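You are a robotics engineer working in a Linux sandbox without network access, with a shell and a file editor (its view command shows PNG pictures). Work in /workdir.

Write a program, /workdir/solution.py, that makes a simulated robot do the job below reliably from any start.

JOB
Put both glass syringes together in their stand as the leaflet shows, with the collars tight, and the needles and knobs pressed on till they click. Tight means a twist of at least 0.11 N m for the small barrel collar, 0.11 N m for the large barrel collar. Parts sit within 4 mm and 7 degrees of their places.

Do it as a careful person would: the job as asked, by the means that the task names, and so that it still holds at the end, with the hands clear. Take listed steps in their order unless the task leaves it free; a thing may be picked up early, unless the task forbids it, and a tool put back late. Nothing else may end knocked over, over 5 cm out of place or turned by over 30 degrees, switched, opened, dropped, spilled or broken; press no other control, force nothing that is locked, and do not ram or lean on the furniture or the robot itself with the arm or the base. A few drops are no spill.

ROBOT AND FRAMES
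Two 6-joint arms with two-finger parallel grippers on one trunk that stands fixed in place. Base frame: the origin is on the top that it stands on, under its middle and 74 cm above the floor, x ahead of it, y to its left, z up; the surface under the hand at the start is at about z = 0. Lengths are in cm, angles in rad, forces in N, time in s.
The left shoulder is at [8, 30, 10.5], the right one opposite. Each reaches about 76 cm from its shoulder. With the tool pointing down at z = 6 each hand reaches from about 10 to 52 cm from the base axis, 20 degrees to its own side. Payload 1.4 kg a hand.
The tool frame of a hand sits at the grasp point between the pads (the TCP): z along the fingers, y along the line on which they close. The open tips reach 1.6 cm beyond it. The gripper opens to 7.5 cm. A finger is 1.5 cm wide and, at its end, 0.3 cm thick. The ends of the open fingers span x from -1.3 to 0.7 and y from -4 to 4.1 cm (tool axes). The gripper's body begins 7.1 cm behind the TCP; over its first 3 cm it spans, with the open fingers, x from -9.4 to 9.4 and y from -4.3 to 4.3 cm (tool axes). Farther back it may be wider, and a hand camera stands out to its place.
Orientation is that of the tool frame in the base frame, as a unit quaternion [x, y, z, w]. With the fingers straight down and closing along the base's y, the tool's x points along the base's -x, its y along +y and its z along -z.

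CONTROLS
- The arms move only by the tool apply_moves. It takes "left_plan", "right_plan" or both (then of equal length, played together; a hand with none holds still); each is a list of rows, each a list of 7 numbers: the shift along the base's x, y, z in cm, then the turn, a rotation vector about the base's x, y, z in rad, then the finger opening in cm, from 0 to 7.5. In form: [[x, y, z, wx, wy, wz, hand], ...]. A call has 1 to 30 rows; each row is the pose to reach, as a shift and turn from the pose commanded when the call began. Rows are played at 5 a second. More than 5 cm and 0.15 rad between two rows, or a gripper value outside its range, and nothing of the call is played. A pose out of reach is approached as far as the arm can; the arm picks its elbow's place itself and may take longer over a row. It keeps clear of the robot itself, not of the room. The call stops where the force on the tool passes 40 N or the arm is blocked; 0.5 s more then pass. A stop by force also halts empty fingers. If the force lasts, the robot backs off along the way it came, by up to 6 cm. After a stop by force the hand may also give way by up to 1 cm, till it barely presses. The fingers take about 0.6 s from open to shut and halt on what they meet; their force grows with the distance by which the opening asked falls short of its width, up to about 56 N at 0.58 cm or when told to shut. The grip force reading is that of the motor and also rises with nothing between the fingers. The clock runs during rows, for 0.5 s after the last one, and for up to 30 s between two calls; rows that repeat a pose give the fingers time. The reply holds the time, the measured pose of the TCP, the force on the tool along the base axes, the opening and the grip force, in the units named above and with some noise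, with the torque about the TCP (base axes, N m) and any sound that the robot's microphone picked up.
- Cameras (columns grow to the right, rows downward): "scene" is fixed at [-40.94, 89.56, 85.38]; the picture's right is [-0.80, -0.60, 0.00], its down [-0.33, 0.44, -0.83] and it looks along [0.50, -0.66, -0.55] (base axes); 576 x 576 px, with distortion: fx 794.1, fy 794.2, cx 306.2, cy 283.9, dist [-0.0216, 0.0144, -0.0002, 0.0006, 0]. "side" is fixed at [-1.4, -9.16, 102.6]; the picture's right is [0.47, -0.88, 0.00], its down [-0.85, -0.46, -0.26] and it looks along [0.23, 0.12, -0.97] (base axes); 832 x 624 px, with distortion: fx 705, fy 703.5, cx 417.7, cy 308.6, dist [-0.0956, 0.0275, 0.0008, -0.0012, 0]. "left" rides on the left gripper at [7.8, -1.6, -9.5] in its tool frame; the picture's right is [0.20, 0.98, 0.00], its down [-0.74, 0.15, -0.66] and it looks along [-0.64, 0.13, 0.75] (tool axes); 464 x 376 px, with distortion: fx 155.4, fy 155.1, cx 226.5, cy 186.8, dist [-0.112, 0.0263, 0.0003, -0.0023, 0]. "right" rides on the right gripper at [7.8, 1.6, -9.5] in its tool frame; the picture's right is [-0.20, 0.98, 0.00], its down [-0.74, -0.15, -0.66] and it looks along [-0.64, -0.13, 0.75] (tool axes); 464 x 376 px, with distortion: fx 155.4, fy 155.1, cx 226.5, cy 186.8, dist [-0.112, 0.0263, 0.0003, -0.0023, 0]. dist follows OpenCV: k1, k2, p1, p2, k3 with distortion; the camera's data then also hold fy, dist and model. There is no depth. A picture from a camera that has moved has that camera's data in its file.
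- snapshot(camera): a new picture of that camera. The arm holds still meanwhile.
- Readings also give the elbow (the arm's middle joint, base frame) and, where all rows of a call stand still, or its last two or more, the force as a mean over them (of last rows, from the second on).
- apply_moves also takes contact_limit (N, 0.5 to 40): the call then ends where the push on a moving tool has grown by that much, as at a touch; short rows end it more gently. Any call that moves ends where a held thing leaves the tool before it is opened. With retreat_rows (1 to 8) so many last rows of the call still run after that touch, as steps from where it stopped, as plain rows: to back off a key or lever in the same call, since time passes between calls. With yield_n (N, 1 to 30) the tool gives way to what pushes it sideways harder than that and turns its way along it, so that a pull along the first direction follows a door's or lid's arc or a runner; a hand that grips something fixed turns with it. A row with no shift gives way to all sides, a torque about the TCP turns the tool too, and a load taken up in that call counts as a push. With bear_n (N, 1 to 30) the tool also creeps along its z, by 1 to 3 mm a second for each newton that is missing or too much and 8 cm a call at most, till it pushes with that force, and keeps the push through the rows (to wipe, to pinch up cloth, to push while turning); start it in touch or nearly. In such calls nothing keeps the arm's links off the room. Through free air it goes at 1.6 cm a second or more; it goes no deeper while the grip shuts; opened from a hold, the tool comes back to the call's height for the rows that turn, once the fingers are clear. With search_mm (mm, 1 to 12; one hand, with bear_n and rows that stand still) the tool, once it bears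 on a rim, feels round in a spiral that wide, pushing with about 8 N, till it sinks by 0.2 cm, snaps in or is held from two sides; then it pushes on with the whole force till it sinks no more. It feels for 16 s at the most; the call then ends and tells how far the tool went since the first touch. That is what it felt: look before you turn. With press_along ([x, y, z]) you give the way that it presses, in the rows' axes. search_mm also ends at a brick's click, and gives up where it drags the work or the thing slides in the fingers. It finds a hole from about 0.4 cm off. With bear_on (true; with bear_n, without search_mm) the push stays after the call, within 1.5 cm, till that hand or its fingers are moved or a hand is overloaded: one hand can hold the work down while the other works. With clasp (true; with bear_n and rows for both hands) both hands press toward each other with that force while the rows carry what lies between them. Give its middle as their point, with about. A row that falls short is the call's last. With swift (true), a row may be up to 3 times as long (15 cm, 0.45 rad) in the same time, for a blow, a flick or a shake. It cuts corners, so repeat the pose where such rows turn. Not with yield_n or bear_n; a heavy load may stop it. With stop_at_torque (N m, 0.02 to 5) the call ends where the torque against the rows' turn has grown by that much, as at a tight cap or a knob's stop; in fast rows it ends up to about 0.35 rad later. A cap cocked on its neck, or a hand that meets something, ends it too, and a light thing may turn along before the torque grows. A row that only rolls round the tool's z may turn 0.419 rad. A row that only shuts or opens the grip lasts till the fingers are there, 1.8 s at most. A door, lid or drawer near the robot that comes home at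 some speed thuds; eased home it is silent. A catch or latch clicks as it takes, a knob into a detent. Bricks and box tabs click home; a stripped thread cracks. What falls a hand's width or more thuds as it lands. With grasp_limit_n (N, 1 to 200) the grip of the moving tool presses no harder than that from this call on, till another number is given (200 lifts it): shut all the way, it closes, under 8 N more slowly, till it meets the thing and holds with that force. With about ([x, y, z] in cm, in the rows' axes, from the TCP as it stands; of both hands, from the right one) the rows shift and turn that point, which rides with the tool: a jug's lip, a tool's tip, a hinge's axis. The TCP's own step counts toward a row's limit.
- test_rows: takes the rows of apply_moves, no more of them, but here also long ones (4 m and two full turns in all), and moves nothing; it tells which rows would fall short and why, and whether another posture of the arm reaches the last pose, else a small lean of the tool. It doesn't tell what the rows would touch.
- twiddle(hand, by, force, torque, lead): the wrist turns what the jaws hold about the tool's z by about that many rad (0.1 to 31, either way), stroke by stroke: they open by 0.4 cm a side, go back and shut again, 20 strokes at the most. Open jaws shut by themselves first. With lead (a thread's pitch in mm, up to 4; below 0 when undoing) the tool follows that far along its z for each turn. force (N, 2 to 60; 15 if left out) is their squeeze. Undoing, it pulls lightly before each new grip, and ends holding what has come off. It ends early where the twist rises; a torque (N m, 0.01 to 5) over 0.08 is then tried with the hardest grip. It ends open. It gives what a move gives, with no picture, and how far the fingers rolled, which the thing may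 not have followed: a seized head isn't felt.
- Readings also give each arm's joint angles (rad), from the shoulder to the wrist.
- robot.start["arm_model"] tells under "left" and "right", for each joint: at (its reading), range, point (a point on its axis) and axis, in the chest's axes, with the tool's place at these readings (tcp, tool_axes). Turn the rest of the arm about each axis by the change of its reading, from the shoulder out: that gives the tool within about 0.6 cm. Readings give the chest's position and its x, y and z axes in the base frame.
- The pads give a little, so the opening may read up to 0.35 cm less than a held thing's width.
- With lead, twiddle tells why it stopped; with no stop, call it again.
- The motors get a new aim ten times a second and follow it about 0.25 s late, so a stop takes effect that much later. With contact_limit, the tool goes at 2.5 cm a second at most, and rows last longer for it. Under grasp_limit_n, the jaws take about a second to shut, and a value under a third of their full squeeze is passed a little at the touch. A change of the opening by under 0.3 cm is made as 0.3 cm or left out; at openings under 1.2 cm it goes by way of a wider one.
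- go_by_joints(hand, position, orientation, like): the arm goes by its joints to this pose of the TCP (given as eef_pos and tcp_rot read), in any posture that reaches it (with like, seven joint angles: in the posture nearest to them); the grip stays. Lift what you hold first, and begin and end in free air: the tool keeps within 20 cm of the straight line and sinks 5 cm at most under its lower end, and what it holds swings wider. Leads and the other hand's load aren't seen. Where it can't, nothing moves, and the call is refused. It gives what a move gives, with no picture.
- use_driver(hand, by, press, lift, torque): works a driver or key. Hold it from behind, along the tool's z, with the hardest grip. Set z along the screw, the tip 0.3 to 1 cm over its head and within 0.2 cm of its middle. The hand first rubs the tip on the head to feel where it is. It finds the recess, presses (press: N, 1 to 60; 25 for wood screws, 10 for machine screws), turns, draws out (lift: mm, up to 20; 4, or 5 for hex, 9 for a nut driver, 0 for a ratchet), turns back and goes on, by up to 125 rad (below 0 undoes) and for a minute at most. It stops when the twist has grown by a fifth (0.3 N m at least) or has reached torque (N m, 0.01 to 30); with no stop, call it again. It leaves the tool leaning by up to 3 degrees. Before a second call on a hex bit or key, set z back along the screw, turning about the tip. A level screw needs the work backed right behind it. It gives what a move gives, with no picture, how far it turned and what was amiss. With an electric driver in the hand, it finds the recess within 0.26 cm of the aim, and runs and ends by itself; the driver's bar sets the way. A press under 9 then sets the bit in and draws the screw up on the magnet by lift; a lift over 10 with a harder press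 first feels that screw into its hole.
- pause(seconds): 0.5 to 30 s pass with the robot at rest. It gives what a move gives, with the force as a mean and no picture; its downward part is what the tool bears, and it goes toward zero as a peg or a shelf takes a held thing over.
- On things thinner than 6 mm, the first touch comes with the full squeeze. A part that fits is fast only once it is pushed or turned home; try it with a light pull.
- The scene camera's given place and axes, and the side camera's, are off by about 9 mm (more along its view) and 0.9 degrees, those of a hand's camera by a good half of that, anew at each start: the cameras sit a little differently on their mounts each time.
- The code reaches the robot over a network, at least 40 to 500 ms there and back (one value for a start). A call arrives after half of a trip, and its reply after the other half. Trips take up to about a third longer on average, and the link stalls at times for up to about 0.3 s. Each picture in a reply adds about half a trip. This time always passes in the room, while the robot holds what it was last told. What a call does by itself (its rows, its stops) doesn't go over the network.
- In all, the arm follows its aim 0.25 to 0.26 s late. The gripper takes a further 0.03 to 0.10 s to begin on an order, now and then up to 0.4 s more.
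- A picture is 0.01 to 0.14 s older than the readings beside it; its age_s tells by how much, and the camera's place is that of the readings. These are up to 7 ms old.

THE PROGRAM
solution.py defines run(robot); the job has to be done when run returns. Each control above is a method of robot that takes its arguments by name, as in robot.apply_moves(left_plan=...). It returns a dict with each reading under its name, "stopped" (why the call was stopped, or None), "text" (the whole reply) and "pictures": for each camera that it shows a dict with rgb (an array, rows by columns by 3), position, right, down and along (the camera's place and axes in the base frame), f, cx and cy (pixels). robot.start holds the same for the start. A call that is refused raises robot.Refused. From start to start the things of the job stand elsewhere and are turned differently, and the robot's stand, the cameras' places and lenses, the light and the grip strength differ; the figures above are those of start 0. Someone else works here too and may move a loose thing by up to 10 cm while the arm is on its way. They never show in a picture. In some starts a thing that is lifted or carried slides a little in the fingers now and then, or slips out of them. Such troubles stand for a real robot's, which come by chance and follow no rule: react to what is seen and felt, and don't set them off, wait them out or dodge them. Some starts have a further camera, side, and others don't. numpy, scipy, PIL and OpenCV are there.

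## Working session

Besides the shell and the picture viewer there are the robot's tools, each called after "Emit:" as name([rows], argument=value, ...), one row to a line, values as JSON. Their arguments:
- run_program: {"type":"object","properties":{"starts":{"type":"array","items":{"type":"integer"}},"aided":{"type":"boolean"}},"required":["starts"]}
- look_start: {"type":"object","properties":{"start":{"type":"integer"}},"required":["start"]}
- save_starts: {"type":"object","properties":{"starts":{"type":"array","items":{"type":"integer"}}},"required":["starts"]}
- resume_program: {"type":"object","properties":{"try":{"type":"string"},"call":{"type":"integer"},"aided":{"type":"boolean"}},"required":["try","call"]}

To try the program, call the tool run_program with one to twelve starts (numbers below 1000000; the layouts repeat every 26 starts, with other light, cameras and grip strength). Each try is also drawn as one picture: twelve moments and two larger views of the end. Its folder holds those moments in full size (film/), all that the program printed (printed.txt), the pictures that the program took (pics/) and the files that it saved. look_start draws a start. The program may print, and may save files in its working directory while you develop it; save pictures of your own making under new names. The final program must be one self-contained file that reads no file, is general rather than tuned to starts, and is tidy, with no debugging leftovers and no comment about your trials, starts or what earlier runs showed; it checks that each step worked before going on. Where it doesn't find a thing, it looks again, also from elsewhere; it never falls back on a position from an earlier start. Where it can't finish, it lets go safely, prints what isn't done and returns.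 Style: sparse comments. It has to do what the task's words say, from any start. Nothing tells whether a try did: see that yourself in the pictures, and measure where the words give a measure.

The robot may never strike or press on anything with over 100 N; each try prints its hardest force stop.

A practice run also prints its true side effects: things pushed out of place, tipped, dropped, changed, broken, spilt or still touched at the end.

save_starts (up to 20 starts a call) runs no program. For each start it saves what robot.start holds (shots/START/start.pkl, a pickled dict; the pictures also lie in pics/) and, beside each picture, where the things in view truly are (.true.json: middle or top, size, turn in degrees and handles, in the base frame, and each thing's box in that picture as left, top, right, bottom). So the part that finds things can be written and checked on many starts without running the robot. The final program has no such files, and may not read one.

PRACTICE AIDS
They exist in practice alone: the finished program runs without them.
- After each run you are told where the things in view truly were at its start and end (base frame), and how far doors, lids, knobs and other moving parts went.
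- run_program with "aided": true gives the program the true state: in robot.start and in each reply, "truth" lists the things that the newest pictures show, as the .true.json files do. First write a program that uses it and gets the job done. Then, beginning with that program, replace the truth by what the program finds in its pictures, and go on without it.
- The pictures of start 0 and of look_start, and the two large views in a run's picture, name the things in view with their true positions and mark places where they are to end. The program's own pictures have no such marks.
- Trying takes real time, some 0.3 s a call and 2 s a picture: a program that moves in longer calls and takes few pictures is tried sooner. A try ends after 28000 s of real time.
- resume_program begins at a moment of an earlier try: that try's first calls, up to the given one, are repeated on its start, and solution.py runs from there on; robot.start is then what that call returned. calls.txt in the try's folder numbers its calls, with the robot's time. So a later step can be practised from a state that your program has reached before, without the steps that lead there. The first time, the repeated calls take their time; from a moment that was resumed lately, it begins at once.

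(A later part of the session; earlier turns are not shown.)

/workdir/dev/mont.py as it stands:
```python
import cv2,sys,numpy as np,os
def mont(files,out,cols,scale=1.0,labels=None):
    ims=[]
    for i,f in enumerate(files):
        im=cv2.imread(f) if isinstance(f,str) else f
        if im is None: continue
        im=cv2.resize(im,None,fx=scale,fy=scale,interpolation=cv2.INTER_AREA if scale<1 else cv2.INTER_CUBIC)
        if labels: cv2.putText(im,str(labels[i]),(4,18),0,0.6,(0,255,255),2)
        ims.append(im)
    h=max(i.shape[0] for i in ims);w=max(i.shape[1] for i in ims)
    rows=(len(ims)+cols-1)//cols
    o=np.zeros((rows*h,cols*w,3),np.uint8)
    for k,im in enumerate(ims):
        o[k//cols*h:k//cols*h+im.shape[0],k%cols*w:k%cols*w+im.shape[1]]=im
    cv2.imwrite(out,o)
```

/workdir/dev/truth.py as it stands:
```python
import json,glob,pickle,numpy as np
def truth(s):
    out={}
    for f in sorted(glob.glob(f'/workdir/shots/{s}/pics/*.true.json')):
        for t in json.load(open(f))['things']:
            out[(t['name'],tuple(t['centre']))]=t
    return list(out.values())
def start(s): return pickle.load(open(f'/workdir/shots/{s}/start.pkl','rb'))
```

```bash
cd /workdir; cat > dev/base.py <<'E'
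import numpy as np, math, pickle, time, cv2
from scipy.spatial.transform import Rotation as Rot
np.set_printoptions(precision=3,suppress=True,linewidth=200)
Z=np.array([0,0,1.0]); D=math.pi/180
def rv(v): return cv2.Rodrigues(np.asarray(v,float))[0]
def logR(R): return Rot.from_matrix(R).as_rotvec()
def unit(v): return np.asarray(v,float)/np.linalg.norm(v)
def Rx(a): c,s=math.cos(a),math.sin(a); return np.array([[1,0,0],[0,c,-s],[0,s,c]])
def Ry(a): c,s=math.cos(a),math.sin(a); return np.array([[c,0,s],[0,1,0],[-s,0,c]])
def Rz(a): c,s=math.cos(a),math.sin(a); return np.array([[c,-s,0],[s,c,0],[0,0,1]])
R0=np.diag([-1.,1,-1])
def ori(phi,th): return Rz(phi)@Ry(-th)@R0
L1,L2,L3,OFF=26.403,25.224,7.398,0.2402
TOOL=np.array([4.4,0,16.631])
SG={'left':1,'right':-1}
LO={'left':np.array([-3.019,-1.536,.035,-1.536,-1.536,-2.059]),'right':np.array([-2.583,-1.536,.035,-1.536,-1.536,-2.059])}
HI={'left':np.array([2.583,2.059,3.054,1.536,1.536,2.059]),'right':np.array([3.019,2.059,3.054,1.536,1.536,2.059])}
def canon(h,j):
    s=SG[h]; return np.array([-s*j[0],j[1],j[3],j[4],s*(j[5]-math.pi/2),s*j[6]])
def chain(h,q):
    A=Rz(q[0]);b=np.array([6,30*SG[h],10.5])
    p2=b+A@[2,0,0]
    p3=p2+A@Ry(q[1])@[0,0,L1]
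    p4=p3+A@Ry(q[1]+q[2]-OFF)@[0,0,L2]
    B=A@Ry(q[1]+q[2]+q[3]-math.pi)
    w=p4+B@[0,0,-L3]
    R=B@Rx(q[4])@Rz(q[5])@R0
    return p2,p3,p4,w,w+R@TOOL,R,B
def fk(h,q):
    c=chain(h,q);return c[4],c[5]
def ik(h,p,R):
    w=p-R@TOOL-np.array([6,30*SG[h],10.5])
    psi=math.atan2(w[1],w[0]);M=Rz(-psi)@R@R0
    b=math.asin(max(-1,min(1,-M[1,2])));a=math.atan2(M[0,2],M[2,2]);c=math.atan2(M[1,0],M[1,1])
    r=math.hypot(w[0],w[1])-2+L3*math.sin(a);z=w[2]+L3*math.cos(a)
    k=(r*r+z*z-L1*L1-L2*L2)/(2*L1*L2)
    if abs(k)>1: return None
    e=math.acos(k);q2=math.atan2(r,z)-math.atan2(L2*math.sin(e),L1+L2*k);q3=e+OFF
    return np.array([psi,q2,q3,a+math.pi-q2-q3,b,c])
def margin(h,q):
    return -9 if q is None else min((q-LO[h]).min(),(HI[h]-q).min())
class Rig:
    def __init__(s,robot):
        s.r=robot;s.last=robot.start;s.log=[];s.open={h:robot.start.get(h+'_opening',7.5) for h in SG};s.n=0
        s.open={h:7.5 if v>7.3 else 0.0 for h,v in s.open.items()}
        s.tr={}
        s.note(robot.start)
    def note(s,r):
        s.truth=r.get('truth')
    def thing(s,name,near=None):
        c=[t for t in s.truth if name in t['name']]
        if near is not None: c.sort(key=lambda t:np.linalg.norm(np.array(t['centre'][:2])-near[:2]))
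        return c[0]
    def C(s,name,near=None): return np.array(s.thing(name,near)['centre'])
    def call(s,name,**k):
        r=getattr(s.r,name)(**k);s.n+=1;s.note(r)
        if 'left_eef_pos' in r: s.last=r
        s.log.append((name,k,{a:b for a,b in r.items() if a!='text'}))
        extra=[l for l in r['text'].split('\n') if not l.startswith(('t:','left_','right_','chest','taken','left joints allow','right joints allow'))]
        if extra: print('  [%d] %s'%(s.n,' | '.join(extra)))
        return r
    def pose(s,h): return np.array(s.last[h+'_eef_pos']),Rot.from_quat(s.last[h+'_tcp_rot']).as_matrix()
    def q(s,h): return canon(h,s.last[h+'_joint angles'])
    def F(s,h): return np.array(s.last[h+'_ft_force'])
    def rows(s,h,poses,op=None):
        p0,R0_=s.pose(h);op=s.open[h] if op is None else op
        return [[*map(float,p-p0),*map(float,logR(R@R0_.T)),float(op)] for p,R in poses]
    def path(s,h,p,R,joint=True,step=4.0,rstep=0.13):
        p0,Ra=s.pose(h);w=logR(R@Ra.T)
        n=max(1,int(math.ceil(max(np.linalg.norm(p-p0)/step,np.linalg.norm(w)/rstep))))
        if not joint: return [(p0+(p-p0)*t,rv(w*t)@Ra) for t in np.arange(1,n+1)/n]
        q0=ik(h,p0,Ra);q1=ik(h,p,R)
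        assert margin(h,q1)>0,(h,p,q1)
        while True:
            P=[fk(h,q0+(q1-q0)*t) for t in np.arange(n+1)/n]
            if all(np.linalg.norm(a[0]-b[0])<=step and np.linalg.norm(logR(a[1]@b[1].T))<=rstep for a,b in zip(P,P[1:])): return P[1:]
            n+=1
    def go(s,h,p,R,joint=True,step=4.0,hold=1,**k):
        p=np.asarray(p,float)
        while True:
            P=s.path(h,p,R,joint,step)
            last=len(P)+hold<=30
            P=(P+[P[-1]]*hold) if last else P[:25]
            r=s.call('apply_moves',**{h+'_plan':s.rows(h,P)},**k)
            if last or r['stopped']: return r
    def rel(s,h,d,w=(0,0,0),n=1,hold=1,**k):
        rows=[[*(np.array(d)*t).tolist(),*(np.array(w)*t).tolist(),s.open[h]] for t in list(np.arange(1,n+1)/n)+[1]*hold]
        return s.call('apply_moves',**{h+'_plan':rows},**k)
    def grip(s,h,op,**k):
        s.open[h]=float(op);return s.call('apply_moves',**{h+'_plan':[[0,0,0,0,0,0,float(op)]]},**k)
    def snap(s,cam,tag=''):
        r=s.call('snapshot',camera=cam);pic=r['pictures'][cam]
        pic['state']={k:v for k,v in s.last.items() if k not in('text','pictures','arm_model')};pic['tag']=tag;pic['cam']=cam;pic['truth']=r.get('truth')
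        return pic
    def save(s): pickle.dump(s.log,open('log.pkl','wb'))
E
python3 -c "
import sys;sys.path.insert(0,'dev')
from truth import *
from base import *
for s in (0,2,10):
  d=start(s)
  for h in SG:
    q=canon(h,d['arm_model'][h]['at']);p,R=fk(h,q)
    print(p,d[h+'_eef_pos'],logR(R@Rot.from_quat(d[h+'_tcp_rot']).as_matrix().T),ik(h,p,R)-q)
for th in (0,10,20,30,40,50,60,75):
  o=[]
  for r in range(10,66,5):
    zs=[z for z in np.arange(0,60,.5) if margin('left',ik('left',np.array([6+r,30,z]),ori(0,th*D)))>0.05]
    o.append('%d:%s'%(r,'%.0f-%.0f'%(min(zs),max(zs)) if zs else '-'))
  print(th,' '.join(o))
"
```

```text
[39.81  29.662 11.397] [39.8, 29.68, 11.4] [-0.     0.001 -0.   ] [ 0. -0.  0. -0.  0. -0.]
[ 39.492 -29.659  12.198] [39.47, -29.67, 12.22] [-0.001 -0.    -0.001] [-0. -0.  0.  0. -0.  0.]
[39.82  29.624 10.8  ] [39.83, 29.62, 10.8] [ 0.001 -0.     0.   ] [-0.  0. -0.  0.  0.  0.]
[ 18.803 -62.904  11.609] [18.81, -62.9, 11.61] [-0.     0.     0.001] [ 0.  0. -0.  0. -0.  0.]
[23.679 49.945 10.977] [23.68, 49.94, 10.98] [ 0.     0.    -0.001] [ 0.  0.  0. -0.  0.  0.]
[ 39.673 -29.671  11.903] [39.68, -29.67, 11.89] [-0.     0.001 -0.001] [ 0. -0.  0.  0.  0. -0.]
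0 10:0-14 15:0-16 20:0-16 25:0-16 30:0-16 35:0-14 40:0-10 45:0-4 50:- 55:- 60:- 65:-
10 10:0-15 15:0-18 20:0-20 25:0-20 30:0-20 35:0-18 40:0-16 45:0-12 50:0-4 55:- 60:- 65:-
20 10:0-18 15:0-21 20:0-24 25:0-24 30:0-24 35:0-24 40:0-22 45:0-18 50:0-13 55:0-2 60:- 65:-
30 10:0-20 15:0-25 20:0-28 25:0-29 30:0-30 35:0-29 40:0-28 45:0-24 50:0-20 55:0-13 60:0-1 65:-
40 10:4-24 15:0-30 20:0-32 25:0-34 30:0-34 35:0-34 40:0-32 45:0-30 50:0-26 55:0-20 60:0-12 65:-
50 10:11-30 15:2-34 20:2-37 25:0-39 30:0-40 35:0-39 40:0-38 45:0-35 50:0-32 55:0-27 60:0-21 65:0-12
60 10:- 15:12-40 20:4-42 25:4-44 30:0-44 35:0-44 40:0-42 45:0-40 50:0-37 55:0-33 60:0-28 65:0-21
75 10:- 15:21-48 20:14-50 25:10-51 30:8-51 35:0-50 40:0-49 45:0-47 50:0-44 55:0-41 60:0-37 65:0-31
```

```bash
cd /workdir; cat > solution.py <<'E'
import sys; sys.path.insert(0,'/workdir/dev')
from base import *
def az(h,p): return math.atan2(p[1]-30*SG[h],p[0]-6)
def camlook(h,tgt,phi,th,dist,below=22):
    R=ori(phi,th);el=th+(40-below)*D
    c=np.array(tgt)-dist*np.array([math.cos(phi)*math.sin(el),math.sin(phi)*math.sin(el),-math.cos(el)])
    return c-R@np.array([7.8,-1.6*SG[h],-9.5]),R
def run(robot):
    g=Rig(robot)
    try:
        for h in SG:
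            g.go(h,[32,30*SG[h],26],ori(0,30*D)); g.snap(h,'survey')
        g.go('left',[32,12,24],ori(-10*D,30*D))
        g.go('right',[26,-6,32],ori(70*D,75*D)); g.snap('right','leftgrip')
        g.grip('left',0); g.snap('right','leftgrip');g.snap('left','closed');g.snap('side');g.snap('scene')
        g.go('left',[30,4,24],ori(-50*D,30*D)); g.snap('right','leftgrip')
        g.grip('left',7.5);g.snap('right','leftgrip')
        g.go('right',[32,-30,26],ori(0,30*D))
        S=g.C('stand');S[2]=0
        for phi,th,z in((-55,20,20),(-75,10,16.5),(-30,30,20),(-60,45,17)):
            g.go('left',S+[0,0,z],ori(phi*D,th*D)); g.snap('left','stand')
        for name,z in(('large syringe barrel',12),('small syringe barrel',11),('needle',10)):
            c=g.C(name);p=np.array([c[0],c[1],z])
            g.go('left',p+[0,0,8],ori(az('left',p),30*D))
            for th in (15,45):
                g.go('left',p+[0,0,0],ori(az('left',p),th*D)); g.snap('left',name)
            g.go('left',p+[0,0,8],ori(az('left',p),30*D))
        g.go('left',[32,30,26],ori(0,30*D))
        for name,z in(('large syringe plunger',14),('small barrel collar',4),('large barrel collar',4),('knob',4)):
            c=g.C(name);p=np.array([c[0],c[1],z])
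            if name=='small barrel collar': a=20*D
            else: a=az('right',p)
            g.go('right',[p[0],p[1],20],ori(a,30*D))
            for th in (10,35):
                g.go('right',p,ori(a,th*D)); g.snap('right',name)
            g.go('right',[p[0],p[1],20],ori(a,30*D))
    finally: g.save()
E
```

```text
(no output)
```

Emit:
run_program(starts=[4], aided=true)

```text
start 4: the program ran to its end; ended at 75 s after 68 calls; force stops 0; side effects: none; picture: runs/005_start4/film.png
truly, at the start (base frame, cm): syringe stand middle [28.5, -1.9, 5.9], turned 164.0 degrees; small syringe barrel middle [40.6, 21.0, 4.1], turned -82.0 degrees; small syringe plunger middle [37.0, -16.5, 5.2], turned -84.0 degrees; large syringe barrel middle [42.0, 11.0, 4.7], turned -82.0 degrees; large syringe plunger middle [38.1, -26.4, 5.8], turned -84.0 degrees; capped syringe needle middle [23.0, 24.3, 3.8], turned -80.0 degrees; small barrel collar middle [26.0, -14.6, 0.7], turned -74.0 degrees; thumb knob middle [22.1, -46.8, 0.8], turned -51.0 degrees; capped syringe needle middle [24.0, 18.4, 3.8], turned -80.0 degrees; large barrel collar middle [26.5, -27.2, 0.7], turned -63.0 degrees; thumb knob middle [30.0, -20.8, 0.8], turned 32.0 degrees; plunger block middle [37.6, -21.4, 0.8], turned -84.0 degrees; barrel block middle [41.3, 16.0, 1.7], turned -82.0 degrees; needle block middle [23.5, 21.3, 2.2], turned -80.0 degrees; leaflet middle [61.9, -3.4, 13.3], turned -90.0 degrees
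truly, at the end (base frame, cm): syringe stand middle [28.5, -1.9, 5.9], turned 164.0 degrees; small syringe barrel middle [40.6, 21.0, 4.1], turned -82.0 degrees; small syringe plunger middle [37.0, -16.5, 5.2], turned -84.0 degrees; large syringe barrel middle [42.0, 11.0, 4.7], turned -82.0 degrees; large syringe plunger middle [38.1, -26.4, 5.8], turned -84.0 degrees; capped syringe needle middle [23.0, 24.3, 3.8], turned -80.0 degrees; small barrel collar middle [26.0, -14.6, 0.7], turned -74.0 degrees; thumb knob middle [22.1, -46.8, 0.8], turned -51.0 degrees; capped syringe needle middle [24.0, 18.4, 3.8], turned -80.0 degrees; large barrel collar middle [26.5, -27.2, 0.7], turned -63.0 degrees; thumb knob middle [30.0, -20.8, 0.8], turned 32.0 degrees; needle block middle [23.5, 21.3, 2.2], turned -80.0 degrees; barrel block middle [41.3, 16.0, 1.7], turned -82.0 degrees; plunger block middle [37.6, -21.4, 0.8], turned -84.0 degrees
  [41] left hand out of reach, approached as far as the arm can: row 2 (row 2: the arm would meet the robot's body; short by 0.0 cm and 0.052 rad)
  [60] right hand out of reach, approached as far as the arm can: row 3 (row 3: the arm would meet the robot's body; short by 0.1 cm and 0.105 rad)
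```

```bash
cd /workdir; cat > dev/lg.py <<'E'
import pickle,sys,glob,cv2,numpy as np
sys.path.insert(0,'/workdir/dev')
from mont import mont
def rundir(n): return glob.glob('/workdir/runs/%03d_*'%int(n))[0]
def load(n): return pickle.load(open(rundir(n)+'/log.pkl','rb'))
def pics(n):
    out=[]
    for i,(name,k,r) in enumerate(load(n)):
        if name=='snapshot':
            p=r['pictures'][k['camera']];p['i']=i+1;out.append(p)
    return out
def bgr(p,flip=True):
    im=np.ascontiguousarray(p['rgb'][...,::-1])
    return np.ascontiguousarray(im[::-1,::-1]) if flip and p['cam'] in('left','right') else im
if __name__=='__main__':
    P=pics(sys.argv[1])
    if len(sys.argv)==2:
        for k,p in enumerate(P): print(k,p['i'],p['cam'],p['tag'])
    else:
        sel=eval('np.r_[%s]'%sys.argv[2]);sc=float(sys.argv[3]);cols=int(sys.argv[4])
        mont([bgr(P[k]) for k in sel],'/workdir/v/a.png',cols,sc,['%d:%d %s'%(k,P[k]['i'],P[k]['tag']) for k in sel])
E
python3 dev/lg.py 5; python3 dev/lg.py 5 2,3,4,7,8,0 2 2
```

```text
0 2 left survey
1 4 right survey
2 7 right leftgrip
3 9 right leftgrip
4 10 left closed
5 11 side 
6 12 scene 
7 14 right leftgrip
8 16 right leftgrip
9 19 left stand
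10 21 left stand
11 23 left stand
12 25 left stand
13 28 left large syringe barrel
14 30 left large syringe barrel
15 34 left small syringe barrel
16 36 left small syringe barrel
17 40 left needle
18 42 left needle
19 47 right large syringe plunger
20 49 right large syringe plunger
21 53 right small barrel collar
22 55 right small barrel collar
23 59 right large barrel collar
24 61 right large barrel collar
25 65 right knob
26 67 right knob
```

View /workdir/v/a.png

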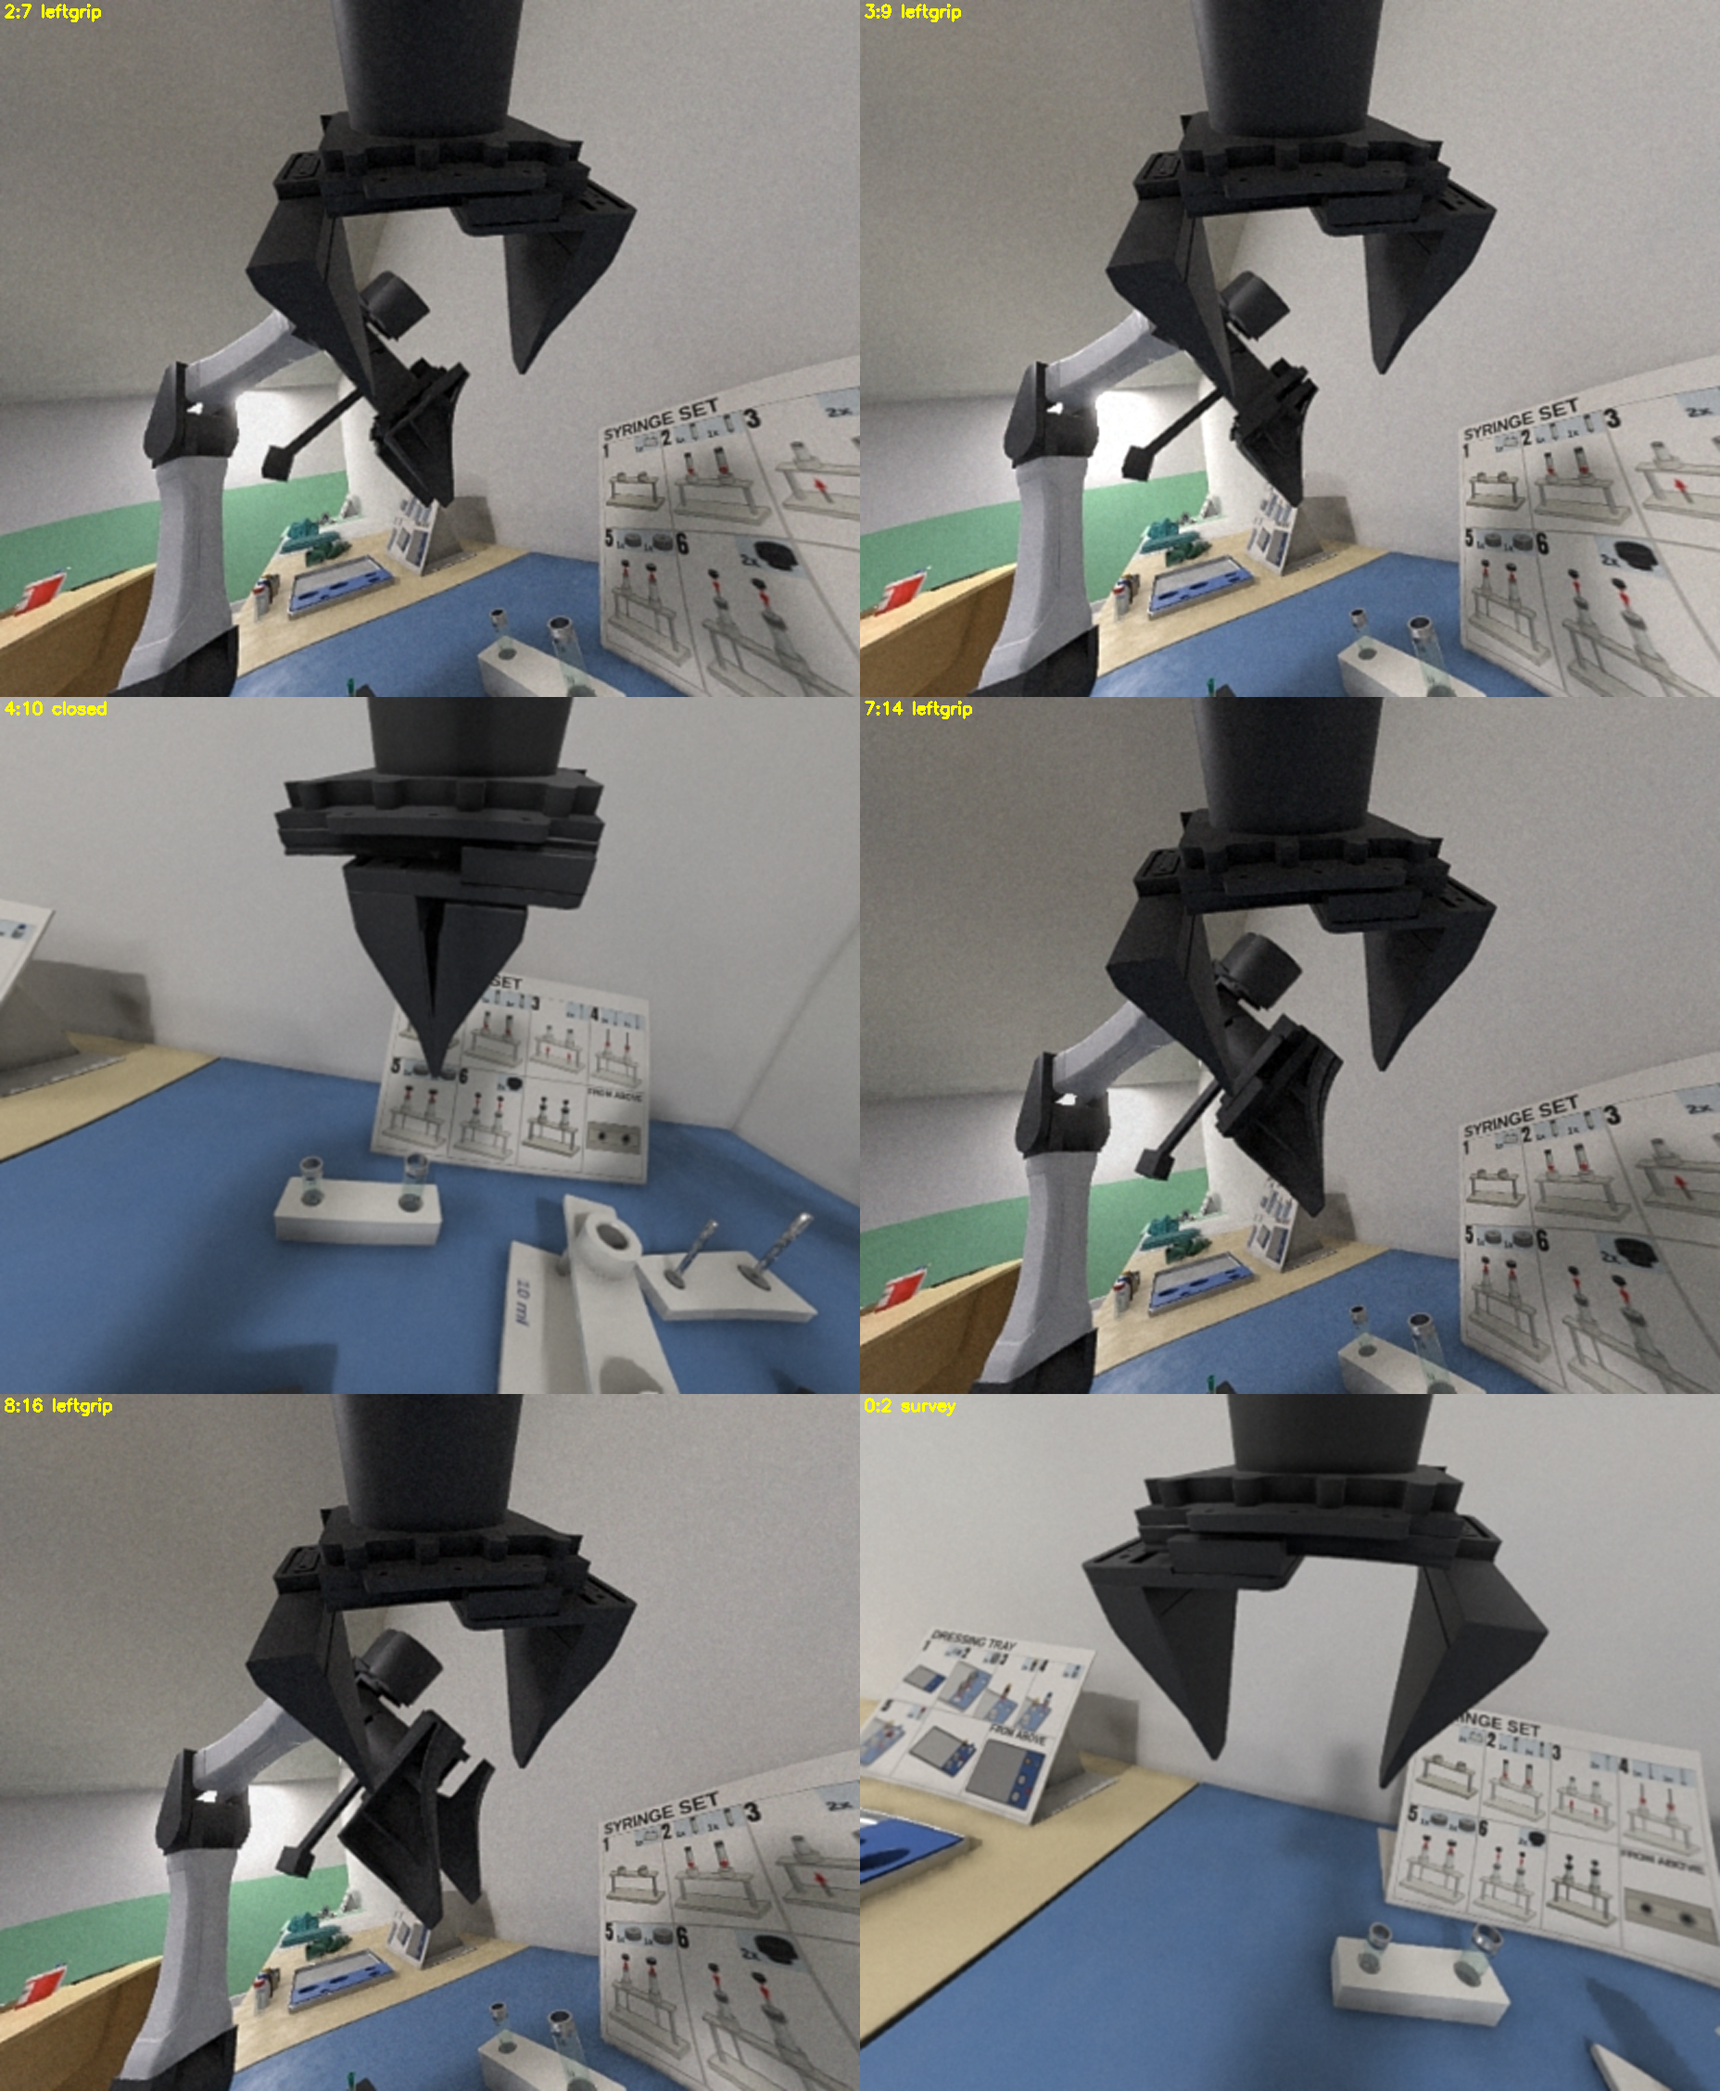

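```bash
cd /workdir; python3 dev/lg.py 5 9:13 2 2; cp v/a.png v/b.png;  python3 dev/lg.py 5 13:19 2 2; cp v/a.png v/c.png; python3 dev/lg.py 5 19:27 1.4 3
```

```text
(no output)
```

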